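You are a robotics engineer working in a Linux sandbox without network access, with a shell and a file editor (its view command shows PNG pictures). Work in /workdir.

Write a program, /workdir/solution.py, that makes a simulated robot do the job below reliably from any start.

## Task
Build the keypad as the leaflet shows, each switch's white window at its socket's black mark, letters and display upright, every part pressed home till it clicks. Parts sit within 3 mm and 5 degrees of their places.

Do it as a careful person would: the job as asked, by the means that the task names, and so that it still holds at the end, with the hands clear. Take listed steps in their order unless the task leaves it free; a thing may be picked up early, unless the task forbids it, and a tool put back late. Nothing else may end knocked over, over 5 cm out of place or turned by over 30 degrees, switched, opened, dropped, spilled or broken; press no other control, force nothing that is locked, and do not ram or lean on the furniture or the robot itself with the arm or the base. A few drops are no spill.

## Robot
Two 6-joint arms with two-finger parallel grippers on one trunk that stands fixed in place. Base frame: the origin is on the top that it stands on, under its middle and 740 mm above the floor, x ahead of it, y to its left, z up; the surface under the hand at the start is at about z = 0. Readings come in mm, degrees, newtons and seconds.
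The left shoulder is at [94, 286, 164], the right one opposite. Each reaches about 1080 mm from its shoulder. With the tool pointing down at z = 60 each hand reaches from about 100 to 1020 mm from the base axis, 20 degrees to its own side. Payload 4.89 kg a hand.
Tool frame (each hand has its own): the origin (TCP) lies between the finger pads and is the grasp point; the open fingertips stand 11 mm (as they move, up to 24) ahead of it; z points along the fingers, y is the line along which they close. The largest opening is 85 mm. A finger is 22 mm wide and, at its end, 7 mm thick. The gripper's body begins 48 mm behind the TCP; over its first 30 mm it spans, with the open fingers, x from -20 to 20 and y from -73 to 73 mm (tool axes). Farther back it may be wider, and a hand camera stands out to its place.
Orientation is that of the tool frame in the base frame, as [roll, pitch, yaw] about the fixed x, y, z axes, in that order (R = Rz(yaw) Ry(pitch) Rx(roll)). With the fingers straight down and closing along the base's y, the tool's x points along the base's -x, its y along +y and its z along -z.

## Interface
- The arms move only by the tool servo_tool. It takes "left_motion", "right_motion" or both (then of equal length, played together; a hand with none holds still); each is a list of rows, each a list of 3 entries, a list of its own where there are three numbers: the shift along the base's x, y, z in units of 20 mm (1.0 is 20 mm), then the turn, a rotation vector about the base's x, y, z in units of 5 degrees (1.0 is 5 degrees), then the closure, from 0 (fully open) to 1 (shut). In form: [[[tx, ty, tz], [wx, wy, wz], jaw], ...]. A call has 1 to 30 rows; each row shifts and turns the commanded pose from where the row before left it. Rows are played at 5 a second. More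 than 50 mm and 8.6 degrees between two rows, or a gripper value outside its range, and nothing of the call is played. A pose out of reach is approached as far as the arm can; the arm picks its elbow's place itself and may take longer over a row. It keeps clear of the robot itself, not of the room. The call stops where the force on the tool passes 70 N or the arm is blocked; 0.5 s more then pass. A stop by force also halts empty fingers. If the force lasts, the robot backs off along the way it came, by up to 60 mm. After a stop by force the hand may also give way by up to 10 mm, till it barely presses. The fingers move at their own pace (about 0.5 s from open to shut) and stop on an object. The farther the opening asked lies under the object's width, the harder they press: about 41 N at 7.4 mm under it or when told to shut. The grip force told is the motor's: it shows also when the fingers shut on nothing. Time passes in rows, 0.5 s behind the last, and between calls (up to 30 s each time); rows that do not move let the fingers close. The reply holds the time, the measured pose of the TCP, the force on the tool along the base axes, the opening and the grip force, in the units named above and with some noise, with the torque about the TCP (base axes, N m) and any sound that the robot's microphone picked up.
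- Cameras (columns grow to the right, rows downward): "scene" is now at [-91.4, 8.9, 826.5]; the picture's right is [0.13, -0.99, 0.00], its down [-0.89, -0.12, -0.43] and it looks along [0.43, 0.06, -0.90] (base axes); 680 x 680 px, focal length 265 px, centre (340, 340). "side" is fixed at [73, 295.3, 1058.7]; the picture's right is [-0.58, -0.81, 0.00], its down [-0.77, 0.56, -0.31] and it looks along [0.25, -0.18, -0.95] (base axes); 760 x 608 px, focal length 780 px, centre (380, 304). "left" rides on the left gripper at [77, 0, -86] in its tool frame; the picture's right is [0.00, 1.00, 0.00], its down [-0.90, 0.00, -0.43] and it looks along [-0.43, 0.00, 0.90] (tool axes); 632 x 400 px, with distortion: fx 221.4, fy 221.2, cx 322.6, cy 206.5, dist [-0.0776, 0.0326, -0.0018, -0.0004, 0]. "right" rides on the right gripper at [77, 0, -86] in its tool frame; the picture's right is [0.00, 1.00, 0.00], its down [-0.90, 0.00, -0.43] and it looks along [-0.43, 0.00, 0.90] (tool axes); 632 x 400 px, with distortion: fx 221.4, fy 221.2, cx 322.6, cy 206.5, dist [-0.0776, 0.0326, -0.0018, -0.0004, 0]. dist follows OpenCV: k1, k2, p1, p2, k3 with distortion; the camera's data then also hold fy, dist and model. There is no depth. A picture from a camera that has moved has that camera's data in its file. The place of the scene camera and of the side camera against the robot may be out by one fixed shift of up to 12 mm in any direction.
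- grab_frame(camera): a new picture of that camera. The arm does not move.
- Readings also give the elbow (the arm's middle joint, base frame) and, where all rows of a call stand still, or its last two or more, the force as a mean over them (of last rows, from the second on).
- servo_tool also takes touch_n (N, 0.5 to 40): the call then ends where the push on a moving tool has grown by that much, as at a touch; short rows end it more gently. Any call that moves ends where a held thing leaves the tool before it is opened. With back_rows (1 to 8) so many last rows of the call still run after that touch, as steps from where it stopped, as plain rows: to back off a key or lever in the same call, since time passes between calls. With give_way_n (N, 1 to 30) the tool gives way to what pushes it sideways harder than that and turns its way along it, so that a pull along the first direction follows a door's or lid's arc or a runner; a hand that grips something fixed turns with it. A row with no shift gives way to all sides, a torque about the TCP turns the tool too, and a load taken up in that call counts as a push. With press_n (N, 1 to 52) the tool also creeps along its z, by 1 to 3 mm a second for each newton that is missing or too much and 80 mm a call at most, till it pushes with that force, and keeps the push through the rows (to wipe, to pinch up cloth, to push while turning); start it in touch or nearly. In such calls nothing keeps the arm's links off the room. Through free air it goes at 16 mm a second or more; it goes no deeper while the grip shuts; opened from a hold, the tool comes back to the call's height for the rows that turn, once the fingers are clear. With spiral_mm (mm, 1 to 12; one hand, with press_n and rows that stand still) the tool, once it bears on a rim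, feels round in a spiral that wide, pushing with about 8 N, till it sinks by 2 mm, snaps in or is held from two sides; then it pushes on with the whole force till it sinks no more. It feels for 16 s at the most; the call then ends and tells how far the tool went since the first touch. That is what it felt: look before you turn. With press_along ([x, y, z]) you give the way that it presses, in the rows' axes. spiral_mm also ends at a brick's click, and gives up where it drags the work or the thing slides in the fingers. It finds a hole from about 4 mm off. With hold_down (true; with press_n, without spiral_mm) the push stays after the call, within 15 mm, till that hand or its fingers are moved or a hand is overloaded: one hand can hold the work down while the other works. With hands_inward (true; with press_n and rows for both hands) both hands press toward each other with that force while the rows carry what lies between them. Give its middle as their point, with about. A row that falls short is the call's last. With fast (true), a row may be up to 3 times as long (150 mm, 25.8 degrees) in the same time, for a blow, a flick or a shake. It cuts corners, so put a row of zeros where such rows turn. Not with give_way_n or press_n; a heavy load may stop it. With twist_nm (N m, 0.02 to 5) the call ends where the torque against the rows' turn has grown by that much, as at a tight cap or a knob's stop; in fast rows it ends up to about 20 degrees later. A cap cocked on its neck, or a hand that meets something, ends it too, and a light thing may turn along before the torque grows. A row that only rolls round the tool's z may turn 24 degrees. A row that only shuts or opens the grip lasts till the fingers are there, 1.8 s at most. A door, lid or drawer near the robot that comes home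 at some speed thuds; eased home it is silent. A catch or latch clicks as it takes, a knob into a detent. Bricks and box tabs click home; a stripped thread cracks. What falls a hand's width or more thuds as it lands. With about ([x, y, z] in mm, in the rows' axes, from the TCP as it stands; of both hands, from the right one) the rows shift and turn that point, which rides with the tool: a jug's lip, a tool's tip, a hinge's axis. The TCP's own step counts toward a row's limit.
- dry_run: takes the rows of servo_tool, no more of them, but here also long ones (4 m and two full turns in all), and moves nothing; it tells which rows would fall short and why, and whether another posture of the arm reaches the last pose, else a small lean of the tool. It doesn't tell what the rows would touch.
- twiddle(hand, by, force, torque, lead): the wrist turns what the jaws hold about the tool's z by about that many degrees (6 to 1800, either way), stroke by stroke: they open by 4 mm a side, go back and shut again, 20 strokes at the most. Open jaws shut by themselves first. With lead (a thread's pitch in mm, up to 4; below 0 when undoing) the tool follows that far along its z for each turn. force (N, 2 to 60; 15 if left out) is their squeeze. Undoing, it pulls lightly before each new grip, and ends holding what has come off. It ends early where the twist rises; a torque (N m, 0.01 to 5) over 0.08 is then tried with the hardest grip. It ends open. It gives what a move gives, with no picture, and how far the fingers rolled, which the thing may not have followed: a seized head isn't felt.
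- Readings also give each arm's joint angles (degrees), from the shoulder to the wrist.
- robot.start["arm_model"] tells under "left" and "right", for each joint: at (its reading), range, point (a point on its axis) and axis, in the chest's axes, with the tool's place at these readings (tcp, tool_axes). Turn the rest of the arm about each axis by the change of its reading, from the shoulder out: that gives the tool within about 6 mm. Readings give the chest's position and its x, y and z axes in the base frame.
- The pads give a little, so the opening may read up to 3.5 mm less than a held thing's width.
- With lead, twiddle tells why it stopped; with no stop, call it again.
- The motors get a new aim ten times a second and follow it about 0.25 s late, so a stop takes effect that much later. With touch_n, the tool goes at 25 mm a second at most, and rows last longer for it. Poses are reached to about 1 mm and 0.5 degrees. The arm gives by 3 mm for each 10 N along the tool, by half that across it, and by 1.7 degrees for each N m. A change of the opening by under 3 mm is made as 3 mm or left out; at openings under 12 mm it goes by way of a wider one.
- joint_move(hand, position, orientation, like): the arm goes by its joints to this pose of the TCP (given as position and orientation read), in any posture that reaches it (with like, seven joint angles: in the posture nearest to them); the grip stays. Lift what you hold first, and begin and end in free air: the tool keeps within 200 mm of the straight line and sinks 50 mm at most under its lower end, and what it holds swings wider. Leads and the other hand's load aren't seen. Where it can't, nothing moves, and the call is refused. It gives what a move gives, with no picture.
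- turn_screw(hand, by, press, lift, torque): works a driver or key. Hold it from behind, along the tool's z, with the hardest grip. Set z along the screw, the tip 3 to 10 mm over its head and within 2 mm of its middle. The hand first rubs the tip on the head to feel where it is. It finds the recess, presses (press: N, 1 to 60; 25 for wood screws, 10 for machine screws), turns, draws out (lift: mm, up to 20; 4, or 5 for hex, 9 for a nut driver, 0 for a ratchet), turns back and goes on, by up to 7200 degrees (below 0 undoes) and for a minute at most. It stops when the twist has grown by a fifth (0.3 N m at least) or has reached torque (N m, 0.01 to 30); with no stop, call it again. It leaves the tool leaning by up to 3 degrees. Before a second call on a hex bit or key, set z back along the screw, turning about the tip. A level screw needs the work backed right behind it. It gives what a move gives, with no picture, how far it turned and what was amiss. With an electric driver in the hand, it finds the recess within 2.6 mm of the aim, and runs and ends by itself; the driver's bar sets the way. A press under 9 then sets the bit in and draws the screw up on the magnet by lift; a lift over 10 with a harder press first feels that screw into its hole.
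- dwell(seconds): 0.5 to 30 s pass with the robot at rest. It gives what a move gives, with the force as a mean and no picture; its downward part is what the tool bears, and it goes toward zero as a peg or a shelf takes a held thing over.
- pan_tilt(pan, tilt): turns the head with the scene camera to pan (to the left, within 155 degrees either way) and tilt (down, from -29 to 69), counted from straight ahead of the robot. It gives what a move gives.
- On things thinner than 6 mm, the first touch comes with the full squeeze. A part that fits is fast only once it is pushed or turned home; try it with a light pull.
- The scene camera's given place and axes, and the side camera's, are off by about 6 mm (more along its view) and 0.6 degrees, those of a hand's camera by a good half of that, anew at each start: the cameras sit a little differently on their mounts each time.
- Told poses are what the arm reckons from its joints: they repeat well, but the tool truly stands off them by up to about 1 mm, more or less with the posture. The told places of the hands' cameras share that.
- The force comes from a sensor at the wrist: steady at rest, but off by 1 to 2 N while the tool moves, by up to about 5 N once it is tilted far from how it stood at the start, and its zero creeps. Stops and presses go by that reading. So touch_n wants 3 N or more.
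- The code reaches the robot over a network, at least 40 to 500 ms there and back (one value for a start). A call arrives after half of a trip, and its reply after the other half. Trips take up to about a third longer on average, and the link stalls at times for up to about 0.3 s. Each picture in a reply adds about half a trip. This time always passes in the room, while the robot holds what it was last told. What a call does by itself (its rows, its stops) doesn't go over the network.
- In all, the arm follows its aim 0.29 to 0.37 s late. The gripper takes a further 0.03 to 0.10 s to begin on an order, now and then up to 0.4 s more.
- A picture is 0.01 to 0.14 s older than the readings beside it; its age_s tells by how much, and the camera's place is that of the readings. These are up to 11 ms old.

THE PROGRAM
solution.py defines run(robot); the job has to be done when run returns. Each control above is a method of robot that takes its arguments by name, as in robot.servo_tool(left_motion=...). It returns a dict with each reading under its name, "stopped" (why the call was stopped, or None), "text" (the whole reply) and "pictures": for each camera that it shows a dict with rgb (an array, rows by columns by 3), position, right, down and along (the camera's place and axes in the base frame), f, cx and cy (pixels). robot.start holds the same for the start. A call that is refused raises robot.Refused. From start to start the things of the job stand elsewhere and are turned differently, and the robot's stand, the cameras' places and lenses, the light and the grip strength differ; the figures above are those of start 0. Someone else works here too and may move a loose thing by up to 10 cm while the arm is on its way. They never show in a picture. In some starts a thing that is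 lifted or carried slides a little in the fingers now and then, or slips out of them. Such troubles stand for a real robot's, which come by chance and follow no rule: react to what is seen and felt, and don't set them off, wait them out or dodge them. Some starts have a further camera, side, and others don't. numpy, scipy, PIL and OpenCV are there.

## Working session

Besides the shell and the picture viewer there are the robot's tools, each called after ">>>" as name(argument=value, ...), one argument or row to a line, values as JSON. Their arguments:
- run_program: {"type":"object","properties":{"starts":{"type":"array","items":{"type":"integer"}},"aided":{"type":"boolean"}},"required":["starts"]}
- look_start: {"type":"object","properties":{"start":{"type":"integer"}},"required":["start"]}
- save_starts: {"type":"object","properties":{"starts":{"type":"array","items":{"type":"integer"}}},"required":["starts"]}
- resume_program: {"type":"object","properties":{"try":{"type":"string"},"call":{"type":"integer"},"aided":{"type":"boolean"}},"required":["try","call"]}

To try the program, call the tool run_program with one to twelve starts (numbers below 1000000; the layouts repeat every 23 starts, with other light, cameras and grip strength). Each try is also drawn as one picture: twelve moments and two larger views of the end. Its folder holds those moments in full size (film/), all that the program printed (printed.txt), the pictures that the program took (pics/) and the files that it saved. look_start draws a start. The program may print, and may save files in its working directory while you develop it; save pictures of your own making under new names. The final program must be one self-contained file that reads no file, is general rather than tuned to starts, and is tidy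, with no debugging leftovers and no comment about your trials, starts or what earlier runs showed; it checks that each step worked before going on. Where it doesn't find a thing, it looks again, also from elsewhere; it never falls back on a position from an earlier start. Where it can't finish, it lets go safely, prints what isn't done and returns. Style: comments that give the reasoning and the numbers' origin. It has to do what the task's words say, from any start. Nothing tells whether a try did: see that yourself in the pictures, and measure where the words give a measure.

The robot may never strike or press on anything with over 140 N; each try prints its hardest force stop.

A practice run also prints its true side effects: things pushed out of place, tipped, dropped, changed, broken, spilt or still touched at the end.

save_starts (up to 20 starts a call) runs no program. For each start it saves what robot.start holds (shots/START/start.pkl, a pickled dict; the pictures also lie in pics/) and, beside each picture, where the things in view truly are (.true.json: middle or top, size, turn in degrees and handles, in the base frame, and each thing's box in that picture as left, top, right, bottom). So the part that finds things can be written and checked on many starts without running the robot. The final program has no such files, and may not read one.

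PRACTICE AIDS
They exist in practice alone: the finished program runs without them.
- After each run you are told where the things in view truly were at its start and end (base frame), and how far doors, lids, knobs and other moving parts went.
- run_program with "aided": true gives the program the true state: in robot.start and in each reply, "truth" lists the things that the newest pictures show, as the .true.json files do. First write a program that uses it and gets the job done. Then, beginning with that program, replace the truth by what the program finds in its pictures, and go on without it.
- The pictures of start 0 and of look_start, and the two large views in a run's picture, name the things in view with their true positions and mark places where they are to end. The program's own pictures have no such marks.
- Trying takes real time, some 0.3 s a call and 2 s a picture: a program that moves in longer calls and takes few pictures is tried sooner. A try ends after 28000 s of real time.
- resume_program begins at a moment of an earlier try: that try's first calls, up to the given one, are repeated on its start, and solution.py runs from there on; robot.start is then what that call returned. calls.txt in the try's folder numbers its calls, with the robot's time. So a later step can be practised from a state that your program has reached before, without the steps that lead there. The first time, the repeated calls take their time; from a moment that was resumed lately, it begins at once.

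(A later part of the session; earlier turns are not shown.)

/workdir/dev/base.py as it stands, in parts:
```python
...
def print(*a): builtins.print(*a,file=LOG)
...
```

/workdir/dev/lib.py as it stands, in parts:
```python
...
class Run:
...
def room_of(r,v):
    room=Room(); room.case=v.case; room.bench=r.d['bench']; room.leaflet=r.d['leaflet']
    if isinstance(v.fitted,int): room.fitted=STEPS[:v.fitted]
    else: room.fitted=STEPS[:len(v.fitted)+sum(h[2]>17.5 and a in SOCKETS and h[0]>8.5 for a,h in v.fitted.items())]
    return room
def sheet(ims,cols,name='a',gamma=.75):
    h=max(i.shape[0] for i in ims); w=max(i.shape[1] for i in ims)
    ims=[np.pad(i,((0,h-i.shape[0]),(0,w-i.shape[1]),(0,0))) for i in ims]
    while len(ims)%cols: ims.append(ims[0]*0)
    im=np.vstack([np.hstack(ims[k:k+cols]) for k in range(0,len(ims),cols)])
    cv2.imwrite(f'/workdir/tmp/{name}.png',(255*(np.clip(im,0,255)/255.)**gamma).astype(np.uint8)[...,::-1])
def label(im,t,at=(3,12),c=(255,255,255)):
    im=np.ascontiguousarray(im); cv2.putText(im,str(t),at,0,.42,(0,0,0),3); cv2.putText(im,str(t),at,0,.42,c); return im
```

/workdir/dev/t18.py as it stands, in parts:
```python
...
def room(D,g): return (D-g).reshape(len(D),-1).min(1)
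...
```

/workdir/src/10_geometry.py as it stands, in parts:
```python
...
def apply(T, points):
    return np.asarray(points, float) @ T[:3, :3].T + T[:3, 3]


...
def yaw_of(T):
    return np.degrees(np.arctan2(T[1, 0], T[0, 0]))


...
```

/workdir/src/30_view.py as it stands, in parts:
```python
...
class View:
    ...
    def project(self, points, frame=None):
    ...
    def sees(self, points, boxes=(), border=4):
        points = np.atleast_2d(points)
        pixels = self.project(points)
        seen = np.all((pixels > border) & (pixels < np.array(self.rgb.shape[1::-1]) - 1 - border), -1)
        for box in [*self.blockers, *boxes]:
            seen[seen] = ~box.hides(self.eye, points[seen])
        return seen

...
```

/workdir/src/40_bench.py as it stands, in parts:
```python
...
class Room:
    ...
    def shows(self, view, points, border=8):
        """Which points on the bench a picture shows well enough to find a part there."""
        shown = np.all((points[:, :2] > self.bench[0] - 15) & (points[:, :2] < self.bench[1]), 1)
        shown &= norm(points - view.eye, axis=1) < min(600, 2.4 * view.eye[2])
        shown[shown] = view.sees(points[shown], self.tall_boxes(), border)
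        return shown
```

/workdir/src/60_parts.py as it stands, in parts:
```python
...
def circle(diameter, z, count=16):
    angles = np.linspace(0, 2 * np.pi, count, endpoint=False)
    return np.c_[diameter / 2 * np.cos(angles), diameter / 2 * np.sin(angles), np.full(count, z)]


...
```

>>> run_program(
  starts=[165,170,178,164,166,167,168,169,174,179,180,181],
)

```text
start 165: the program ran to its end; ended at 2253 s after 1144 calls; force stops 0; side effects: none; picture: runs/028_start165/film.png
truly, at the start (base frame, mm): keypad case middle [284.0, 169.0, 18.0], turned 10.0 degrees; key switch middle [377.0, 333.0, 9.0], turned -167.0 degrees; key switch middle [248.0, 388.0, 15.0], turned -90.0 degrees; key switch middle [289.0, 478.0, 9.0], turned 142.0 degrees; key switch middle [396.0, 264.0, 9.0], turned -6.0 degrees; key switch middle [201.0, 328.0, 9.0], turned 63.0 degrees; key switch middle [393.0, 369.0, 9.0], turned -142.0 degrees; key switch middle [184.0, 365.0, 9.0], turned -173.0 degrees; key switch middle [409.0, 431.0, 9.0], turned 48.0 degrees; score display middle [236.0, -216.0, 6.0], turned -6.0 degrees; tall keycap middle [390.0, -267.0, 6.0], turned 21.0 degrees; tall keycap middle [213.0, 12.0, 6.0], turned 175.0 degrees; tall keycap middle [79.0, 28.0, 6.0], turned 132.0 degrees; tall keycap middle [265.0, 34.0, 6.0], turned -68.0 degrees; tall keycap middle [427.0, -102.0, 6.0], turned 63.0 degrees; tall keycap middle [242.0, -58.0, 6.0], turned 79.0 degrees
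truly, at the end (base frame, mm): keypad case middle [283.0, 170.0, 18.0], turned 10.0 degrees; key switch middle [206.0, 137.0, 23.0], turned 10.0 degrees; key switch middle [225.0, 140.0, 23.0], turned 10.0 degrees; key switch middle [244.0, 143.0, 23.0], turned 10.0 degrees; key switch middle [263.0, 147.0, 23.0], turned 9.0 degrees; key switch middle [310.0, 155.0, 23.0], turned 10.0 degrees; key switch middle [329.0, 158.0, 23.0], turned 10.0 degrees; key switch middle [347.0, 161.0, 23.0], turned 10.0 degrees; key switch middle [366.0, 165.0, 23.0], turned 10.0 degrees; score display middle [279.0, 193.0, 28.0], turned 10.0 degrees; tall keycap middle [206.0, 137.0, 34.0], turned 10.0 degrees; tall keycap middle [225.0, 140.0, 34.0], turned 10.0 degrees; tall keycap middle [244.0, 143.0, 34.0], turned 10.0 degrees; tall keycap middle [263.0, 147.0, 34.0], turned 10.0 degrees; tall keycap middle [310.0, 155.0, 34.0], turned 10.0 degrees; tall keycap middle [329.0, 158.0, 34.0], turned 10.0 degrees
the purple switch: it slipped out of the fingers
The keypad is built; every part clicked home.

start 170: the program ran to its end; ended at 2328 s after 1403 calls; force stops 0; side effects: none; picture: runs/028_start170/film.png
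truly, at the start (base frame, mm): keypad case middle [297.0, 94.0, 18.0], turned -58.0 degrees; key switch middle [502.0, 288.0, 9.0], turned -124.0 degrees; key switch middle [206.0, 335.0, 15.0], turned -77.0 degrees; key switch middle [440.0, 392.0, 9.0], turned 136.0 degrees; key switch middle [222.0, 267.0, 15.0], turned -77.0 degrees; key switch middle [275.0, 454.0, 9.0], turned 91.0 degrees; key switch middle [388.0, 252.0, 9.0], turned 132.0 degrees; key switch middle [154.0, 336.0, 8.0], turned 163.0 degrees; key switch middle [435.0, 480.0, 9.0], turned -38.0 degrees; score display middle [566.0, -244.0, 6.0], turned -43.0 degrees; tall keycap middle [368.0, -311.0, 6.0], turned 66.0 degrees; tall keycap middle [448.0, 14.0, 6.0], turned -122.0 degrees; tall keycap middle [163.0, -219.0, 6.0], turned 130.0 degrees; tall keycap middle [252.0, -83.0, 6.0], turned 161.0 degrees; tall keycap middle [404.0, -121.0, 6.0], turned -130.0 degrees; tall keycap middle [216.0, -236.0, 6.0], turned -86.0 degrees
truly, at the end (base frame, mm): keypad case middle [297.0, 94.0, 18.0], turned -58.0 degrees; key switch middle [238.0, 153.0, 23.0], turned -58.0 degrees; key switch middle [248.0, 137.0, 23.0], turned -58.0 degrees; key switch middle [258.0, 121.0, 23.0], turned -58.0 degrees; key switch middle [268.0, 105.0, 23.0], turned -58.0 degrees; key switch middle [294.0, 64.0, 23.0], turned -58.0 degrees; key switch middle [304.0, 48.0, 23.0], turned -58.0 degrees; key switch middle [314.0, 32.0, 23.0], turned -58.0 degrees; key switch middle [324.0, 16.0, 23.0], turned -58.0 degrees; score display middle [317.0, 107.0, 28.0], turned -58.0 degrees; tall keycap middle [238.0, 153.0, 34.0], turned -58.0 degrees; tall keycap middle [248.0, 137.0, 34.0], turned -58.0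 degrees; tall keycap middle [258.0, 121.0, 34.0], turned -58.0 degrees; tall keycap middle [268.0, 105.0, 34.0], turned -58.0 degrees; tall keycap middle [294.0, 64.0, 34.0], turned -58.0 degrees; tall keycap middle [304.0, 48.0, 34.0], turned -58.0 degrees
the green switch: the left arm did not get there (stopped in row 7 (left hand): the held thing left the tool; the commanded pose is now the measured one)
the red cap: the case cannot be made out
The keypad is built; every part clicked home.

start 178: the program ran to its end; ended at 1976 s after 1060 calls; force stops 0; side effects: none; picture: runs/028_start178/film.png
truly, at the start (base frame, mm): keypad case middle [307.0, 43.0, 18.0], turned -97.0 degrees; key switch middle [381.0, 252.0, 15.0], turned -77.0 degrees; key switch middle [205.0, 326.0, 8.0], turned 71.0 degrees; key switch middle [428.0, 374.0, 9.0], turned -17.0 degrees; key switch middle [35.0, 96.0, 9.0], turned -178.0 degrees; key switch middle [133.0, 241.0, 9.0], turned 154.0 degrees; key switch middle [390.0, 217.0, 15.0], turned -77.0 degrees; key switch middle [98.0, 195.0, 9.0], turned -47.0 degrees; key switch middle [208.0, 140.0, 9.0], turned 16.0 degrees; score display middle [355.0, -326.0, 6.0], turned 121.0 degrees; tall keycap middle [401.0, -114.0, 6.0], turned 56.0 degrees; tall keycap middle [437.0, -188.0, 6.0], turned 150.0 degrees; tall keycap middle [176.0, 18.0, 6.0], turned 158.0 degrees; tall keycap middle [325.0, -141.0, 6.0], turned 154.0 degrees; tall keycap middle [232.0, -156.0, 6.0], turned 99.0 degrees; tall keycap middle [126.0, -293.0, 6.0], turned 123.0 degrees
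truly, at the end (base frame, mm): keypad case middle [307.0, 43.0, 18.0], turned -97.0 degrees; key switch middle [298.0, 126.0, 23.0], turned -97.0 degrees; key switch middle [296.0, 107.0, 23.0], turned -97.0 degrees; key switch middle [293.0, 88.0, 23.0], turned -97.0 degrees; key switch middle [291.0, 69.0, 23.0], turned -97.0 degrees; key switch middle [285.0, 21.0, 23.0], turned -97.0 degrees; key switch middle [283.0, 2.0, 23.0], turned -97.0 degrees; key switch middle [281.0, -17.0, 23.0], turned -97.0 degrees; key switch middle [279.0, -36.0, 23.0], turned -96.0 degrees; score display middle [331.0, 40.0, 28.0], turned -97.0 degrees; tall keycap middle [298.0, 126.0, 34.0], turned -96.0 degrees; tall keycap middle [296.0, 107.0, 34.0], turned -96.0 degrees; tall keycap middle [293.0, 88.0, 34.0], turned -97.0 degrees; tall keycap middle [291.0, 69.0, 34.0], turned -97.0 degrees; tall keycap middle [285.0, 21.0, 34.0], turned -97.0 degrees; tall keycap middle [283.0, 2.0, 34.0], turned -97.0 degrees
the yellow switch: the fingers have no room round it
The keypad is built; every part clicked home.

start 164: the program ran to its end; ended at 1493 s after 790 calls; force stops 0; side effects: none; picture: runs/028_start164/film.png
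truly, at the start (base frame, mm): keypad case middle [213.0, 3.0, 18.0], turned 179.0 degrees; key switch middle [295.0, 117.0, 9.0], turned 62.0 degrees; key switch middle [196.0, 197.0, 9.0], turned -153.0 degrees; key switch middle [331.0, 330.0, 15.0], turned -89.0 degrees; key switch middle [193.0, 247.0, 9.0], turned 118.0 degrees; key switch middle [171.0, 387.0, 9.0], turned -156.0 degrees; key switch middle [378.0, 170.0, 9.0], turned -59.0 degrees; key switch middle [179.0, 117.0, 9.0], turned -110.0 degrees; key switch middle [332.0, 295.0, 15.0], turned -89.0 degrees; score display middle [353.0, -256.0, 6.0], turned -158.0 degrees; tall keycap middle [386.0, -138.0, 6.0], turned -118.0 degrees; tall keycap middle [283.0, -288.0, 6.0], turned -35.0 degrees; tall keycap middle [248.0, -391.0, 6.0], turned 160.0 degrees; tall keycap middle [324.0, -435.0, 6.0], turned -25.0 degrees; tall keycap middle [251.0, -96.0, 6.0], turned 27.0 degrees; tall keycap middle [125.0, -74.0, 6.0], turned 3.0 degrees
truly, at the end (base frame, mm): keypad case middle [213.0, 3.0, 18.0], turned 179.0 degrees; key switch middle [294.0, 21.0, 23.0], turned 179.0 degrees; key switch middle [275.0, 21.0, 23.0], turned 179.0 degrees; key switch middle [256.0, 21.0, 23.0], turned 179.0 degrees; key switch middle [237.0, 22.0, 23.0], turned 179.0 degrees; key switch middle [189.0, 22.0, 23.0], turned 179.0 degrees; key switch middle [170.0, 23.0, 23.0], turned 179.0 degrees; key switch middle [151.0, 23.0, 23.0], turned 179.0 degrees; key switch middle [476.0, 219.0, 8.0], turned -77.0 degrees; score display middle [353.0, -256.0, 6.0], turned -158.0 degrees; tall keycap middle [386.0, -138.0, 6.0], turned -118.0 degrees; tall keycap middle [283.0, -288.0, 6.0], turned -35.0 degrees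; tall keycap middle [248.0, -391.0, 6.0], turned 160.0 degrees; tall keycap middle [324.0, -435.0, 6.0], turned -25.0 degrees; tall keycap middle [251.0, -96.0, 6.0], turned 27.0 degrees; tall keycap middle [125.0, -74.0, 6.0], turned 3.0 degrees
the pink switch: the left arm did not get there (stopped in row 3 (left hand): the held thing left the tool; the commanded pose is now the measured one)
Stopped: the pink switch was not found.
Not fitted: the pink switch, the display, the blue cap, the white cap, the pink cap, the yellow cap, the green cap, the red cap, the orange cap, the purple cap, the left knob, the right knob.

start 166: the program ran to its end; ended at 1654 s after 978 calls; force stops 0; side effects: none; picture: runs/028_start166/film.png
truly, at the start (base frame, mm): keypad case middle [219.0, 14.0, 18.0], turned 23.0 degrees; key switch middle [402.0, 270.0, 15.0], turned -62.0 degrees; key switch middle [101.0, 167.0, 9.0], turned -14.0 degrees; key switch middle [179.0, 136.0, 9.0], turned -144.0 degrees; key switch middle [204.0, 248.0, 9.0], turned -90.0 degrees; key switch middle [443.0, 167.0, 9.0], turned 54.0 degrees; key switch middle [359.0, 168.0, 9.0], turned -53.0 degrees; key switch middle [386.0, 301.0, 15.0], turned -62.0 degrees; score display middle [369.0, -140.0, 6.0], turned 63.0 degrees; tall keycap middle [564.0, -266.0, 6.0], turned -147.0 degrees; tall keycap middle [404.0, -70.0, 6.0], turned 113.0 degrees; tall keycap middle [446.0, 14.0, 6.0], turned -164.0 degrees; tall keycap middle [314.0, -182.0, 6.0], turned 70.0 degrees; tall keycap middle [364.0, -440.0, 6.0], turned 149.0 degrees; tall keycap middle [321.0, -106.0, 6.0], turned -142.0 degrees; tall keycap middle [456.0, -132.0, 6.0], turned 143.0 degrees
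truly, at the end (base frame, mm): keypad case middle [219.0, 14.0, 18.0], turned 23.0 degrees; key switch middle [170.0, -27.0, 23.0], turned 23.0 degrees; key switch middle [205.0, -12.0, 23.0], turned 23.0 degrees; key switch middle [249.0, 6.0, 23.0], turned 23.0 degrees; key switch middle [266.0, 14.0, 23.0], turned 23.0 degrees; key switch middle [284.0, 21.0, 23.0], turned 23.0 degrees; score display middle [210.0, 37.0, 28.0], turned 23.0 degrees; tall keycap middle [152.0, -35.0, 34.0], turned 23.0 degrees; tall keycap middle [170.0, -27.0, 34.0], turned 23.0 degrees; tall keycap middle [187.0, -20.0, 34.0], turned 23.0 degrees; tall keycap middle [205.0, -12.0, 34.0], turned 23.0 degrees; tall keycap middle [249.0, 6.0, 34.0], turned 23.0 degrees; tall keycap middle [266.0, 14.0, 34.0], turned 23.0 degrees; tall keycap middle [284.0, 21.0, 34.0], turned 23.0 degrees; tall keycap middle [301.0, 29.0, 34.0], turned 23.0 degrees; volume knob middle [302.0, 71.0, 33.0], turned -119.0 degrees
The keypad is built; every part clicked home.

start 167: the program ran to its end; ended at 1809 s after 965 calls; force stops 0; side effects: none; picture: runs/028_start167/film.png
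truly, at the start (base frame, mm): keypad case middle [338.0, 53.0, 18.0], turned -82.0 degrees; key switch middle [422.0, 211.0, 9.0], turned -155.0 degrees; key switch middle [239.0, 325.0, 15.0], turned -101.0 degrees; key switch middle [352.0, 462.0, 9.0], turned -118.0 degrees; key switch middle [226.0, 195.0, 9.0], turned -101.0 degrees; key switch middle [454.0, 279.0, 9.0], turned -123.0 degrees; key switch middle [433.0, 114.0, 9.0], turned 14.0 degrees; key switch middle [310.0, 231.0, 9.0], turned 156.0 degrees; key switch middle [463.0, 338.0, 9.0], turned 48.0 degrees; score display middle [466.0, 13.0, 6.0], turned 22.0 degrees; tall keycap middle [476.0, -359.0, 6.0], turned -157.0 degrees; tall keycap middle [375.0, -355.0, 6.0], turned 150.0 degrees; tall keycap middle [221.0, 129.0, 6.0], turned 134.0 degrees; tall keycap middle [410.0, -130.0, 6.0], turned -82.0 degrees; tall keycap middle [394.0, -184.0, 6.0], turned -45.0 degrees; tall keycap middle [168.0, -216.0, 6.0], turned -17.0 degrees
truly, at the end (base frame, mm): keypad case middle [338.0, 53.0, 18.0], turned -82.0 degrees; key switch middle [308.0, 131.0, 23.0], turned -82.0 degrees; key switch middle [310.0, 112.0, 23.0], turned -82.0 degrees; key switch middle [313.0, 93.0, 23.0], turned -82.0 degrees; key switch middle [316.0, 74.0, 23.0], turned -82.0 degrees; key switch middle [322.0, 27.0, 23.0], turned -82.0 degrees; key switch middle [325.0, 8.0, 23.0], turned -82.0 degrees; key switch middle [327.0, -11.0, 23.0], turned -82.0 degrees; key switch middle [330.0, -30.0, 23.0], turned -82.0 degrees; score display middle [361.0, 56.0, 28.0], turned -82.0 degrees; tall keycap middle [308.0, 131.0, 34.0], turned -82.0 degrees; tall keycap middle [310.0, 112.0, 34.0], turned -82.0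 degrees; tall keycap middle [313.0, 93.0, 34.0], turned -82.0 degrees; tall keycap middle [316.0, 74.0, 34.0], turned -82.0 degrees; tall keycap middle [322.0, 27.0, 34.0], turned -82.0 degrees; tall keycap middle [325.0, 8.0, 34.0], turned -82.0 degrees
The keypad is built; every part clicked home.

start 168: the program ran to its end; ended at 1789 s after 1097 calls; force stops 0; side effects: none; picture: runs/028_start168/film.png
truly, at the start (base frame, mm): keypad case middle [227.0, 90.0, 18.0], turned -11.0 degrees; key switch middle [423.0, 208.0, 9.0], turned 127.0 degrees; key switch middle [164.0, 305.0, 9.0], turned -10.0 degrees; key switch middle [473.0, 422.0, 9.0], turned -162.0 degrees; key switch middle [198.0, 236.0, 9.0], turned 8.0 degrees; key switch middle [108.0, 289.0, 9.0], turned 103.0 degrees; key switch middle [345.0, 190.0, 9.0], turned 84.0 degrees; key switch middle [294.0, 283.0, 15.0], turned -88.0 degrees; key switch middle [462.0, 309.0, 9.0], turned -32.0 degrees; score display middle [586.0, -152.0, 6.0], turned -52.0 degrees; tall keycap middle [357.0, -93.0, 6.0], turned -33.0 degrees; tall keycap middle [371.0, -240.0, 6.0], turned -135.0 degrees; tall keycap middle [488.0, -200.0, 6.0], turned 60.0 degrees; tall keycap middle [129.0, -107.0, 6.0], turned -36.0 degrees; tall keycap middle [287.0, -129.0, 6.0], turned 107.0 degrees; tall keycap middle [496.0, 138.0, 6.0], turned -174.0 degrees
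truly, at the end (base frame, mm): keypad case middle [227.0, 90.0, 18.0], turned -12.0 degrees; key switch middle [144.0, 88.0, 23.0], turned -12.0 degrees; key switch middle [162.0, 84.0, 23.0], turned -11.0 degrees; key switch middle [181.0, 81.0, 23.0], turned -12.0 degrees; key switch middle [200.0, 77.0, 23.0], turned -12.0 degrees; key switch middle [247.0, 67.0, 23.0], turned -12.0 degrees; key switch middle [265.0, 63.0, 23.0], turned -12.0 degrees; key switch middle [284.0, 59.0, 23.0], turned -12.0 degrees; key switch middle [303.0, 56.0, 23.0], turned -11.0 degrees; score display middle [232.0, 114.0, 28.0], turned -12.0 degrees; tall keycap middle [144.0, 88.0, 34.0], turned -12.0 degrees; tall keycap middle [162.0, 84.0, 34.0], turned -11.0 degrees; tall keycap middle [181.0, 81.0, 34.0], turned -12.0 degrees; tall keycap middle [200.0, 77.0, 34.0], turned -12.0 degrees; tall keycap middle [247.0, 67.0, 34.0], turned -12.0 degrees; tall keycap middle [265.0, 63.0, 34.0], turned -11.0 degrees
the green switch: the left arm did not get there (stopped in row 4 (left hand): the held thing left the tool; the commanded pose is now the measured one)
The keypad is built; every part clicked home.

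start 169: the program ran to its end; ended at 1682 s after 991 calls; force stops 0; side effects: none; picture: runs/028_start169/film.png
truly, at the start (base frame, mm): keypad case middle [327.0, 15.0, 18.0], turned -87.0 degrees; key switch middle [248.0, 171.0, 9.0], turned -109.0 degrees; key switch middle [302.0, 409.0, 9.0], turned -53.0 degrees; key switch middle [386.0, 383.0, 9.0], turned -136.0 degrees; key switch middle [240.0, 214.0, 9.0], turned -67.0 degrees; key switch middle [224.0, 375.0, 9.0], turned 178.0 degrees; key switch middle [199.0, 61.0, 9.0], turned -23.0 degrees; key switch middle [349.0, 270.0, 9.0], turned 174.0 degrees; key switch middle [439.0, 292.0, 15.0], turned -118.0 degrees; score display middle [467.0, -365.0, 6.0], turned 30.0 degrees; tall keycap middle [232.0, -173.0, 6.0], turned -84.0 degrees; tall keycap middle [402.0, -141.0, 6.0], turned 121.0 degrees; tall keycap middle [469.0, 30.0, 6.0], turned 34.0 degrees; tall keycap middle [434.0, -32.0, 6.0], turned -126.0 degrees; tall keycap middle [163.0, -243.0, 6.0], turned -136.0 degrees; tall keycap middle [392.0, -428.0, 6.0], turned -132.0 degrees
truly, at the end (base frame, mm): keypad case middle [327.0, 15.0, 18.0], turned -87.0 degrees; key switch middle [303.0, 95.0, 23.0], turned -86.0 degrees; key switch middle [304.0, 76.0, 23.0], turned -86.0 degrees; key switch middle [305.0, 57.0, 23.0], turned -86.0 degrees; key switch middle [307.0, 38.0, 23.0], turned -87.0 degrees; key switch middle [309.0, -10.0, 23.0], turned -86.0 degrees; key switch middle [311.0, -29.0, 23.0], turned -87.0 degrees; key switch middle [312.0, -48.0, 23.0], turned -87.0 degrees; key switch middle [313.0, -67.0, 23.0], turned -87.0 degrees; score display middle [351.0, 17.0, 28.0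], turned -87.0 degrees; tall keycap middle [303.0, 95.0, 34.0], turned -87.0 degrees; tall keycap middle [304.0, 76.0, 34.0], turned -87.0 degrees; tall keycap middle [305.0, 57.0, 34.0], turned -87.0 degrees; tall keycap middle [307.0, 38.0, 34.0], turned -87.0 degrees; tall keycap middle [309.0, -10.0, 34.0], turned -86.0 degrees; tall keycap middle [311.0, -29.0, 34.0], turned -87.0 degrees
The keypad is built; every part clicked home.

start 174: the program ran to its end; ended at 2079 s after 1150 calls; force stops 1, the hardest at 70 N; side effects: none; picture: runs/028_start174/film.png
truly, at the start (base frame, mm): keypad case middle [362.0, 49.0, 18.0], turned -96.0 degrees; key switch middle [442.0, 324.0, 15.0], turned -98.0 degrees; key switch middle [368.0, 256.0, 9.0], turned 83.0 degrees; key switch middle [440.0, 451.0, 8.0], turned -172.0 degrees; key switch middle [235.0, 355.0, 9.0], turned -167.0 degrees; key switch middle [261.0, 500.0, 9.0], turned 124.0 degrees; key switch middle [238.0, 160.0, 9.0], turned 130.0 degrees; key switch middle [179.0, 159.0, 9.0], turned 137.0 degrees; key switch middle [250.0, 260.0, 9.0], turned 31.0 degrees; score display middle [447.0, -120.0, 6.0], turned -113.0 degrees; tall keycap middle [441.0, -198.0, 6.0], turned -11.0 degrees; tall keycap middle [344.0, -146.0, 6.0], turned 15.0 degrees; tall keycap middle [189.0, 8.0, 6.0], turned -18.0 degrees; tall keycap middle [222.0, -202.0, 6.0], turned -160.0 degrees; tall keycap middle [167.0, -64.0, 6.0], turned 2.0 degrees; tall keycap middle [405.0, -382.0, 6.0], turned 44.0 degrees
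truly, at the end (base frame, mm): keypad case middle [361.0, 50.0, 18.0], turned -97.0 degrees; key switch middle [352.0, 132.0, 23.0], turned -97.0 degrees; key switch middle [349.0, 113.0, 23.0], turned -97.0 degrees; key switch middle [347.0, 95.0, 23.0], turned -97.0 degrees; key switch middle [345.0, 76.0, 23.0], turned -97.0 degrees; key switch middle [339.0, 28.0, 23.0], turned -97.0 degrees; key switch middle [337.0, 9.0, 23.0], turned -97.0 degrees; key switch middle [335.0, -10.0, 23.0], turned -97.0 degrees; key switch middle [333.0, -29.0, 23.0], turned -96.0 degrees; score display middle [385.0, 47.0, 28.0], turned -97.0 degrees; tall keycap middle [352.0, 132.0, 34.0], turned -97.0 degrees; tall keycap middle [349.0, 113.0, 34.0], turned -97.0 degrees; tall keycap middle [347.0, 95.0, 34.0], turned -97.0 degrees; tall keycap middle [345.0, 76.0, 34.0], turned -96.0 degrees; tall keycap middle [339.0, 28.0, 34.0], turned -97.0 degrees; tall keycap middle [337.0, 9.0, 34.0], turned -97.0 degrees
the purple switch: the left arm did not get there (stopped in row 10 (left hand): the held thing left the tool; the commanded pose is now the measured one)
The keypad is built; every part clicked home.

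start 179: the program ran to its end; ended at 1909 s after 1074 calls; force stops 0; side effects: none; picture: runs/028_start179/film.png
truly, at the start (base frame, mm): keypad case middle [217.0, 100.0, 18.0], turned 84.0 degrees; key switch middle [370.0, 349.0, 15.0], turned -90.0 degrees; key switch middle [125.0, 296.0, 9.0], turned -10.0 degrees; key switch middle [370.0, 419.0, 15.0], turned -90.0 degrees; key switch middle [192.0, 291.0, 9.0], turned 91.0 degrees; key switch middle [259.0, 502.0, 9.0], turned 164.0 degrees; key switch middle [504.0, 312.0, 9.0], turned 54.0 degrees; key switch middle [313.0, 252.0, 9.0], turned -131.0 degrees; key switch middle [296.0, 524.0, 9.0], turned 79.0 degrees; score display middle [346.0, -141.0, 6.0], turned 40.0 degrees; tall keycap middle [140.0, -60.0, 6.0], turned -62.0 degrees; tall keycap middle [366.0, 9.0, 6.0], turned -31.0 degrees; tall keycap middle [399.0, -206.0, 6.0], turned -87.0 degrees; tall keycap middle [326.0, -54.0, 6.0], turned 50.0 degrees; tall keycap middle [494.0, -96.0, 6.0], turned 133.0 degrees; tall keycap middle [353.0, 62.0, 6.0], turned 139.0 degrees
truly, at the end (base frame, mm): keypad case middle [216.0, 100.0, 18.0], turned 84.0 degrees; key switch middle [226.0, 18.0, 23.0], turned 83.0 degrees; key switch middle [228.0, 37.0, 23.0], turned 84.0 degrees; key switch middle [230.0, 56.0, 23.0], turned 83.0 degrees; key switch middle [232.0, 75.0, 23.0], turned 84.0 degrees; key switch middle [237.0, 122.0, 23.0], turned 84.0 degrees; key switch middle [239.0, 141.0, 23.0], turned 83.0 degrees; key switch middle [241.0, 160.0, 23.0], turned 84.0 degrees; key switch middle [243.0, 179.0, 23.0], turned 84.0 degrees; score display middle [192.0, 103.0, 28.0], turned 83.0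 degrees; tall keycap middle [226.0, 18.0, 34.0], turned 83.0 degrees; tall keycap middle [228.0, 37.0, 34.0], turned 84.0 degrees; tall keycap middle [230.0, 56.0, 34.0], turned 83.0 degrees; tall keycap middle [232.0, 75.0, 34.0], turned 84.0 degrees; tall keycap middle [237.0, 122.0, 34.0], turned 84.0 degrees; tall keycap middle [239.0, 141.0, 34.0], turned 84.0 degrees
the purple switch: it slipped out of the fingers
The keypad is built; every part clicked home.

start 180: the program ran to its end; ended at 2467 s after 1265 calls; force stops 0; side effects: none; picture: runs/028_start180/film.png
truly, at the start (base frame, mm): keypad case middle [248.0, -68.0, 18.0], turned 180.0 degrees; key switch middle [510.0, 40.0, 9.0], turned 138.0 degrees; key switch middle [330.0, 186.0, 9.0], turned 81.0 degrees; key switch middle [485.0, 143.0, 9.0], turned 151.0 degrees; key switch middle [269.0, 23.0, 9.0], turned -155.0 degrees; key switch middle [233.0, 146.0, 9.0], turned -48.0 degrees; key switch middle [406.0, -4.0, 9.0], turned 40.0 degrees; key switch middle [186.0, 20.0, 9.0], turned -162.0 degrees; key switch middle [378.0, 188.0, 15.0], turned -90.0 degrees; score display middle [341.0, -210.0, 6.0], turned 143.0 degrees; tall keycap middle [341.0, -263.0, 6.0], turned -33.0 degrees; tall keycap middle [533.0, -467.0, 6.0], turned 145.0 degrees; tall keycap middle [337.0, -392.0, 6.0], turned -163.0 degrees; tall keycap middle [116.0, -144.0, 6.0], turned 154.0 degrees; tall keycap middle [271.0, -322.0, 6.0], turned -42.0 degrees; tall keycap middle [201.0, -266.0, 6.0], turned 94.0 degrees
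truly, at the end (base frame, mm): keypad case middle [248.0, -68.0, 18.0], turned 179.0 degrees; key switch middle [329.0, -50.0, 23.0], turned 179.0 degrees; key switch middle [310.0, -49.0, 23.0], turned 179.0 degrees; key switch middle [291.0, -49.0, 23.0], turned 179.0 degrees; key switch middle [272.0, -49.0, 23.0], turned 180.0 degrees; key switch middle [224.0, -49.0, 23.0], turned 179.0 degrees; key switch middle [205.0, -49.0, 23.0], turned 180.0 degrees; key switch middle [186.0, -48.0, 23.0], turned 179.0 degrees; key switch middle [167.0, -48.0, 23.0], turned 180.0 degrees; score display middle [247.0, -92.0, 28.0], turned 179.0 degrees; tall keycap middle [329.0, -50.0, 34.0], turned 179.0 degrees; tall keycap middle [317.0, -104.0, 28.0], turned 75.0 degrees; tall keycap middle [337.0, -392.0, 6.0], turned -163.0 degrees; tall keycap middle [116.0, -144.0, 6.0], turned 154.0 degrees; tall keycap middle [271.0, -322.0, 6.0], turned -42.0 degrees; tall keycap middle [201.0, -266.0, 6.0], turned 94.0 degrees
the red switch: it slipped out of the fingers
the green switch: it slipped out of the fingers
the pink switch: the left arm did not get there (stopped in row 7 (left hand): the held thing left the tool; the commanded pose is now the measured one)
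the white cap: the right arm did not get there (stopped in row 18 (right hand): the held thing left the tool; the commanded pose is now the measured one)
Stopped: the white cap was not found.
Not fitted: the white cap, the pink cap, the yellow cap, the green cap, the red cap, the orange cap, the purple cap, the left knob, the right knob.

start 181: the program ran to its end; ended at 2023 s after 1108 calls; force stops 0; side effects: none; picture: runs/028_start181/film.png
truly, at the start (base frame, mm): keypad case middle [338.0, 50.0, 18.0], turned -90.0 degrees; key switch middle [395.0, 200.0, 9.0], turned -165.0 degrees; key switch middle [298.0, 338.0, 15.0], turned -90.0 degrees; key switch middle [343.0, 335.0, 9.0], turned -48.0 degrees; key switch middle [219.0, 121.0, 9.0], turned 124.0 degrees; key switch middle [182.0, 338.0, 9.0], turned -51.0 degrees; key switch middle [378.0, 267.0, 15.0], turned -90.0 degrees; key switch middle [212.0, 245.0, 9.0], turned 154.0 degrees; key switch middle [430.0, 224.0, 9.0], turned 79.0 degrees; score display middle [399.0, -220.0, 6.0], turned 32.0 degrees; tall keycap middle [240.0, 20.0, 6.0], turned 22.0 degrees; tall keycap middle [536.0, -188.0, 6.0], turned 77.0 degrees; tall keycap middle [131.0, -102.0, 6.0], turned -39.0 degrees; tall keycap middle [442.0, -37.0, 6.0], turned 132.0 degrees; tall keycap middle [456.0, 29.0, 6.0], turned 91.0 degrees; tall keycap middle [239.0, -250.0, 6.0], turned 91.0 degrees
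truly, at the end (base frame, mm): keypad case middle [338.0, 50.0, 18.0], turned -90.0 degrees; key switch middle [319.0, 131.0, 23.0], turned -90.0 degrees; key switch middle [319.0, 112.0, 23.0], turned -90.0 degrees; key switch middle [319.0, 93.0, 23.0], turned -90.0 degrees; key switch middle [319.0, 74.0, 23.0], turned -90.0 degrees; key switch middle [319.0, 26.0, 23.0], turned -90.0 degrees; key switch middle [319.0, 7.0, 23.0], turned -90.0 degrees; key switch middle [319.0, -12.0, 23.0], turned -90.0 degrees; key switch middle [319.0, -31.0, 23.0], turned -90.0 degrees; score display middle [362.0, 50.0, 28.0], turned -90.0 degrees; tall keycap middle [319.0, 131.0, 34.0], turned -90.0 degrees; tall keycap middle [319.0, 112.0, 34.0], turned -89.0 degrees; tall keycap middle [319.0, 93.0, 34.0], turned -90.0 degrees; tall keycap middle [319.0, 74.0, 34.0], turned -89.0 degrees; tall keycap middle [319.0, 26.0, 34.0], turned -90.0 degrees; tall keycap middle [319.0, 7.0, 34.0], turned -90.0 degrees
The keypad is built; every part clicked home.
```

```bash
cd /workdir/dev; grep -n "== the pink" ../runs/028_start164/log.txt; awk '/== the pink/{f=1} f' ../runs/028_start164/log.txt | cut -c1-150 | sed 's/  pic \([0-9]*\) \(.\).*/p\1\2/' | tr '\n' ';' | cut -c1-3000; echo; python - <<'EOF'
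from lib import *
r=Run('028_start164'); L=r.d['leaflet']; print(L[:3,3],yaw_of(L), apply(inv(L),[476,219,8]))
ims=[]
for i in range(r.n):
    v=r[i]
    if v.hand and v.fitted==7:
        p=np.array([476,219,8.]); room=room_of(r,v); room.doubt=4
        if v.sees(p[None])[0]:
            x,y=v.project(p).round().astype(int); im=np.pad(v.rgb,((60,60),(60,60),(0,0)))[y:y+120,x:x+120].copy(); cv2.circle(im,(60,60),12,(0,255,0),1)
            ims.append(label(im,f"{i} {norm(v.eye-p):.0f} {int(room.shows(v,p[None])[0])}"))
print(len(ims)); sheet(ims[:30],10)
EOF
```

```text
223:== the pink switch t 780.6
236:== the pink switch t 826.1
== the pink switch t 780.6;p68l;p69l;  seen pink switch [331.8 295.4   5.8] yaw -89.26 tilt 0.1 un 0.04 lead 2.12 size 16.05;  grasp left [ -2. 268.  39.  -0.  90.  89.] width 15.6 rest None;p70l;  pre [-0.  -0.3  0. ] [0.  0.  0.4] un 0.05;  floor 7.99;  at [ 0.1 -0.3 -0.3] [ 0.4  0.  -0.2] [-0.5  0.3 -0.9];  width 14.4 42.2 [-0.4  0.2 -0.5];      ! 477 ['heard: thud', 'stopped in row 3 (left hand): the held thing left the tool; the commanded pose is now the measured one'];    stop: stopped in row 3 (left hand): the held thing left the tool; the commanded pose is now the measured one [];SETBACK the left arm did not get there (stopped in row 3 (left hand): the held thing left the tool; the commanded pose is now the measured one);== the pink switch t 826.1;p71r;p72r;  seen pink cap [ 248.4 -391.3   -0.4] yaw 160.01 tilt 0.84 un 0.06 lead 0.53 size 19.52;p73r;p74r;p75r;p76r;p77r;  seen pink cap [ 248.1 -391.4   -0.6] yaw 159.8 tilt 0.93 un 0.08 lead 0.49 size 19.27;p78r;p79r;p80r;p81r;p82r;p83r;p84l;p85l;p86l;p87l;p88l;p89l;p90l;p91r;p92r;p93r;p94r;p95r;p96r;p97r;p98l;p99l;p100l;p101l;p102l;p103l;p104l;p105l;p106r;p107r;p108r;p109r;p110r;p111r;p112l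;p113l;p114l;p115l;p116l;p117l;p118l;p119l;p120l;p121r;p122r;p123r;p124r;p125r;p126r;p127r;p128r;p129r;p130r;p131l;p132l;p133l;p134l;p135l;p136l;p137l;p138l;p139r;p140r;p141r;p142r;p143r;p144l;p145l;p146l;p147l;p148l;p149r;p150r;p151r;p152r;p153r;p154r;  seen pink cap [ 248.3 -391.3   -0.5] yaw 160.04 tilt 0.76 un 0.08 lead 0.49 size 19.33;STOPPED the pink switch was not found;real 2147.91 cpu 248.33;

[492.  83.   0.] 3.0000000000000004 [ -8.86 136.65   8.  ]
15
```

View /workdir/tmp/a.png

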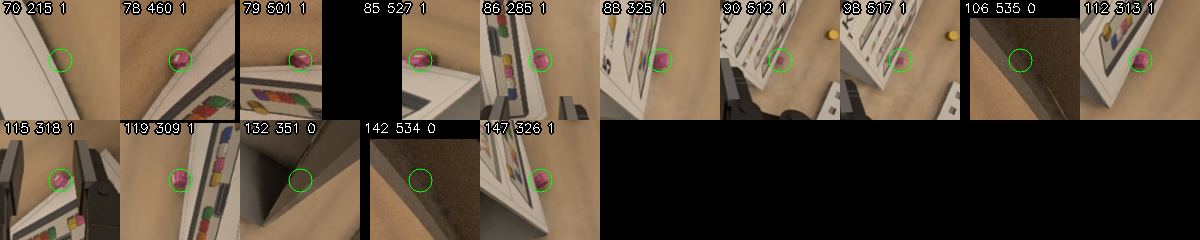

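```bash
cd /workdir; sed -n 141,400p src/65_find.py; cd dev; python - <<'EOF'
from lib import *
r=Run('028_start180'); ims=[]; p=np.array([317,-104,28.])
for i in range(r.n):
    v=r[i]
    if v.hand and v.fitted==10 and v.sees(p[None],border=20)[0] and norm(v.eye-p)<330:
        x,y=v.project(p).round().astype(int); im=np.pad(v.rgb,((50,50),(50,50),(0,0)))[y:y+100,x:x+100]
        ims.append(label(cv2.resize(im,None,fx=1.6,fy=1.6,interpolation=cv2.INTER_CUBIC),f"{i} {norm(v.eye-p):.0f}"))
print(len(ims)); sheet(ims[:16],8)
EOF
```

```text
                    blob.frame = level(*blob.place, yaw + 90 * (sides[0] < sides[1]))
                    blobs.append(blob)
    return blobs


class Patch:
    """The piece of a picture round a part, to be compared with drawings of that part."""

    # For each paint, how much a face resists getting darker, paler and changed in hue: shade and
    # glare do the first two, and nothing the third. Thin dark letters blur into their ground.
    STIFFNESS = np.array([(0.07, 0.2, 1), (0.15, 3, 3), (0.1, 0.2, 0.2), (0.1, 0.3, 1)])
    FINE = 4        # drawings are made this many times finer than the picture

    def __init__(self, view, outline, span=60):
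        """outline: pixels that bound the part. span: the most pixels to work with."""
        self.view, self.middle = view, middle_of(outline)
        extent = np.ptp(outline, axis=0)
        self.scale = min(1.0, span / (1.3 * extent.max() + 8))
        self.size = np.ceil((1.3 * extent + 8) * self.scale).astype(int)
        self.corner = np.round((outline.min(0) + outline.max(0) - self.size / self.scale) / 2)
        warp = np.c_[np.eye(2) / self.scale, self.corner]
        smooth = cv2.GaussianBlur(view.rgb.astype(np.float32), (0, 0), 0.6 / self.scale)
        image = cv2.warpAffine(smooth, warp, tuple(self.size), flags=cv2.INTER_LINEAR | cv2.WARP_INVERSE_MAP,
                               borderMode=cv2.BORDER_REPLICATE)
        self.blur = np.hypot(0.6, 0.7 * self.scale)          # ours and the lens's
        corners = np.round((outline - self.corner) * self.scale).astype(np.int32)
        inside = cv2.fillConvexPoly(np.zeros(self.size[::-1], np.uint8), corners, 1)
        shown = np.ones_like(inside)
        spots = view.on_plane(grid(*map(np.arange, self.size), 0)[..., :2] / self.scale + self.corner, 9)
        for screen in view.screens:
            hidden = screen.hides(view.eye, spots).reshape(shown.shape)
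            if (inside & shown)[~hidden].sum() > 0.3 * inside.sum():        # else too little would be left
                shown[hidden] = 0
        body = np.median(image[inside & shown > 0], axis=0)
        inside = cv2.dilate(inside, cv2.getStructuringElement(cv2.MORPH_ELLIPSE, (5, 5))) | 1 - shown
        behind = cv2.inpaint(np.round(image).astype(np.uint8), inside, 2, cv2.INPAINT_TELEA)
        behind = np.where(inside[..., None], behind, image)
        unit = np.percentile(image.max(2), 90)
        self.shown = np.flatnonzero(shown)
        self.image, self.behind = image[shown > 0] / unit, behind[shown > 0] / unit
        self.paints = np.array([body / unit, (1, 1, 1), (0.3, 0.3, 0.3), (0.35, 0.75, 0.9)])
        axes = [np.linalg.qr(np.c_[paint, (1, 1, 1.001), (1, -1, 0)])[0].T for paint in self.paints]
        self.stiffness = self.STIFFNESS[..., None] * axes
        self.contrast = ((self.image - self.behind) ** 2).sum()
        self.cell = np.kron(np.arange(self.size.prod()).reshape(self.size[::-1]), np.ones((self.FINE,) * 2, int)).ravel()

    @classmethod
    def around(cls, view, shape, frame, margin):
        """The patch where a part is expected, give or take margin pixels."""
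        pixels = view.project(apply(frame, shape.corners))
        grown = np.concatenate([pixels + step for step in circle(2 * margin, 0, 8)[:, :2]])
        return cls(view, hull_of(grown))

    def misfit(self, shape, frame):
        """Picture less drawing. Light and glints vary, so each face takes the colour that fits it best."""
        faces = shape.faces_seen(apply(inv(frame), self.view.eye))
        pixels = ((self.view.project(apply(frame, shape.corners)) - self.corner) * self.scale + 0.5) * self.FINE - 0.5
        pixels = np.round(16 * pixels).astype(np.int32)
        canvas = np.zeros(self.size[::-1] * self.FINE, np.uint8)
        for number, face in enumerate(faces, 1):
            cv2.fillPoly(canvas, [pixels[loop] for loop in shape.loops[face]], number, shift=4)
        count = len(faces) + 1
        cover = np.bincount(self.cell * count + canvas.ravel(), minlength=self.size.prod() * count)
        cover = cover.astype(np.float32).reshape(*self.size[::-1], count) / self.FINE ** 2
        cover = cv2.GaussianBlur(cover, (5, 5), self.blur).reshape(-1, count)[self.shown]
        wanted, cover, paints = self.image - cover[:, :1] * self.behind, cover[:, 1:], shape.paints[faces]
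        wanted -= cover @ self.paints[paints]
        springs = self.stiffness[paints] * np.sqrt(cover.sum(0) + 5)[:, None, None]
        system = np.kron(cover.T @ cover, np.eye(3)).reshape(count - 1, 3, count - 1, 3)
        system[np.arange(count - 1), :, np.arange(count - 1)] += springs.transpose(0, 2, 1) @ springs
        tints = np.linalg.solve(system.reshape(3 * count - 3, -1), (cover.T @ wanted).ravel()).reshape(-1, 3)
        self.drawing = self.image - wanted + cover @ tints  # dev
        strain = np.zeros((len(shape.paints), 3))
        strain[faces] = (springs @ tints[..., None])[..., 0]
        return np.r_[wanted - cover @ tints, strain].ravel()


def refine(shape, patches, frame, slack, rounds=6):
    """Improves a part's pose against the patches (Levenberg-Marquardt); gives it with its cost.

    slack: how far it may shift along and turn about the base's axes before that costs as much as noise.
    """
    middle, slack = apply(frame, shape.middle), np.array(slack, float)
    free = np.flatnonzero(slack)
    nudge = np.array([0.2, 0.2, 0.2, 1.5, 1.5, 1.5])

    def placed(x):
        return pose(x[:3] + middle, x[3:]) @ pose(-middle) @ frame

    def misfit(x):      # 0.15: a pixel's noise, allowing for what neighbouring pixels share
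        return np.concatenate([patch.misfit(shape, placed(x)) for patch in patches] + [0.15 * x[free] / slack[free]])

    x = np.zeros(6)
    errors = misfit(x)
    for _ in range(rounds):
        slopes = np.array([(misfit(x + nudge * np.eye(6)[k]) - misfit(x - nudge * np.eye(6)[k])) / 2 for k in free])
        step = np.zeros(6)
        step[free] = -np.linalg.solve(slopes @ slopes.T + 1e-4 * np.eye(len(free)), slopes @ errors) * nudge[free]
        tries = [(misfit(x + share * step), share) for share in (0.4, 1, 2.2)]
        better, share = min(tries, key=lambda t: t[0] @ t[0])
        gain = 1 - (better @ better) / (errors @ errors)
        if gain > 0:
            x, errors = x + share * step, better
        if gain < 0.003:
            break
    return placed(x), errors @ errors


def centred(shape, frame, patches):
    """The frame shifted so that the part's outline has its middle where the patches have theirs."""
    system, right = 1e-3 * np.eye(3), np.zeros(3)
    for patch in patches:
        view = patch.view
        drawn, seen = view.rays([middle_of(view.project(apply(frame, shape.corners))), patch.middle])
        across = np.eye(3) - np.outer(seen, seen)
        system += across
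        right += across @ (seen - drawn) * norm(apply(frame, shape.middle) - view.eye)
    return moved(frame, np.linalg.solve(system, right))


def track(views, shape, frame, slack):
    """A part's pose near where it is expected, and the share of what is there that it leaves unexplained."""
    for margin in (2.5, 0.5):
        patches = [Patch.around(view, shape, frame, margin) for view in views]
        frame, cost = refine(shape, patches, frame, slack)
    track.debug = patches  # dev
    return frame, cost / sum(patch.contrast for patch in patches)


@cache
def inked(letter):
    """A cap's letter, blurred as by the lens, at 25 pixels to the mm."""
    canvas = np.zeros((400, 400), np.float32)
    cv2.fillPoly(canvas, [np.int32(16 * (25 * loop[:, :2] + 199.5)) for loop in lettering(letter, 0)], 1, shift=4)
    return cv2.GaussianBlur(canvas, (0, 0), 25 * 0.4)


def ink_at(letter, spots):
    return map_coordinates(inked(letter), [25 * spots[..., 1] + 199.5, 25 * spots[..., 0] + 199.5], order=1)


def legibility(view, shape, frame):
    """How well a cap's top matches its letter standing as the frame says, give or take 1.5 mm; 1 at best."""
    wide, narrow = (grid(steps, steps, 12.1) for steps in (np.arange(-6, 6.1, 0.25), np.arange(-4.5, 4.6, 0.25)))
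    photo = view.sample(view.rgb.mean(2, dtype=np.float32), apply(frame, wide))
    ink = 1 if LIGHT in shape.paints else -1
    return cv2.matchTemplate(photo, ink * ink_at(shape.letter, narrow), cv2.TM_CCOEFF_NORMED).max()


def uprightness(view, letter, frame):
    """About 1 if the letter on a cap stands as the frame says, and -1 if it stands on its head.

    H and S differ from themselves turned half round by a fraction of a pixel. What is left when the
    turned picture is taken from the picture shows just that, whatever the blur and the light.
    """
    steps = np.linspace(-5, 5, 41)
    spots = grid(steps * 0.85, steps, 12.1)
    brightness = view.rgb.mean(2)
    left, top = np.maximum(view.project(apply(frame, spots)).min((0, 1)).astype(int) - 8, 0)

    def photo(shift):
        pixels = view.project(apply(frame, spots + [*shift, 0])) - [left, top]
        return map_coordinates(brightness[top:top + 70, left:left + 70], pixels.T[::-1], order=3, mode="nearest")

    def drawing(shift):
        return ink_at(letter, spots + [*shift, 0]).T

    def halves(sample):
        """What stays and what changes in a half turn about the best middle, light's slope apart."""
        def changing(x):
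            image = sample(x[:2]) + (spots[..., :2] @ x[2:]).T
            return (image - image[::-1, ::-1]).ravel()
        fit = least_squares(changing, np.full(4, 0.01))
        image = sample(fit.x[:2])
        return (image + image[::-1, ::-1] - 2 * image.mean()).ravel(), fit.fun

    (even, odd), (drawn_even, drawn_odd) = halves(photo), halves(drawing)
    return (odd @ drawn_odd / (drawn_odd @ drawn_odd)) / (even @ drawn_even / (drawn_even @ drawn_even))


def hovering(shape, frame, floors):
    """How far a part is over the nearest of the heights that it may be lying at."""
    return min((shape.lowest(frame) - floor for floor in floors), key=abs)


def grounded(shape, frame, floors):
    """The frame put level and down on its floor, if it is nearly so."""
    if tilt_of(frame) < 8:
        frame = shape.at_rest(apply(frame, shape.middle), yaw_of(frame), 0, 0)
    over = hovering(shape, frame, floors)
    return moved(frame, -over * UP) if abs(over) < (2 if len(floors) > 1 else 4) else frame


def recognise(sightings, colour, place, floors):
    """What a thing is and how it lies, from (view, its outline there) in two pictures or more.

    Gives the shape, its frame, the share left unexplained, and by what share the next best answer
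    fits worse.
    """
    rough, exact = ([Patch(view, outline, span) for view, outline in sightings] for span in (26, 60))
    trials = []
    for shape in shapes_of(colour):
        place = apply(centred(shape, shape.at_rest(place, 0, 0, 0), rough), shape.middle)
        rests = [(tilt, (0, 90, 180, 270) if tilt % 180 and not shape.round else (0,)) for tilt in shape.tilts]
        if shape is SWITCH and len(floors) > 1:     # a hole can hold it corner down, or on its head
            rests += [(90, (45, 135, 225, 315)), (180, (0,))]
        for tilt, spins in rests:
            tipped = tilt % 180 > 0
            yaws = range(0, 360, 18) if tipped or not shape.round else (0,)
            frames = [centred(shape, shape.at_rest(place, yaw, tilt, spin), rough) for yaw in yaws for spin in spins]
            costs = [sum((patch.misfit(shape, frame) ** 2).sum() for patch in rough) for frame in frames]
            trials += [(shape, frames[k]) for k in np.argsort(costs)[:3]]
    slack = (9, 9, 9, 2, 2, 90)
    trials = [(shape, *refine(shape, rough, frame, (9, 9, 9, 0, 0, 90), rounds=3)) for shape, frame in trials]
    trials = [(shape, *refine(shape, exact, frame, slack, rounds=3))
              for shape, frame, _ in sorted(trials, key=lambda t: t[2])[:5]]
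    shape, frame, cost = min(trials, key=lambda t: t[2])
    leads = [c / cost - 1 for s, f, c in trials if s is not shape or f[:3, 2] @ frame[:3, 2] < 0.95]
    recognise.debug = exact, [(t[0].kind, round(tilt_of(t[1])), round(t[2] / cost, 2)) for t in trials]  # dev

    views, is_even = [view for view, _ in sightings], shape.letter in EVEN_LETTERS
    over = hovering(shape, frame, floors)
    if abs(over) > 1.5 and PLATE_Z not in floors:       # an outline may lack a flank that mirrors the wood
        frame = min((track(views, shape, start, slack) for start in (frame, moved(frame, -over * UP))),
                    key=lambda t: t[1])[0]
    exact = [Patch.around(view, shape, frame, 0.5) for view in views]
    spins = (0,) if shape.round else (0, 180) if shape is DISPLAY else (0, 90) if is_even else (0, 90, 180, 270)
    frames = [frame @ level(0, 0, 0, spin) for spin in spins]
    stands = tilt_of(frame) < 45        # of a part that has to be stood up first, the spin does not matter yet
    if stands and shape.letter:         # a letter is read by itself, so that the cap's surroundings cannot sway it
        scores = [np.mean([legibility(view, shape, turned) for view in views]) for turned in frames]
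        frames = [frames[np.argmax(scores)]]
        leads.append(4 * np.diff(sorted(scores))[-1])       # D and K match themselves turned by 0.1 less
    turns = sorted((refine(shape, exact, turned, slack) for turned in frames), key=lambda t: t[1])
    frame, cost = turns[0]
    leads += [c / cost - 1 for _, c in turns[1:] if stands]
    if stands and is_even:
        upright = np.mean([np.clip(uprightness(view, shape.letter, frame), -1, 1) for view in views])
        frame = frame @ level(0, 0, 0, 180 * (upright < 0))
        leads.append(abs(upright))
    return shape, frame, cost / sum(patch.contrast for patch in exact), min(leads, default=1.0)
9
```

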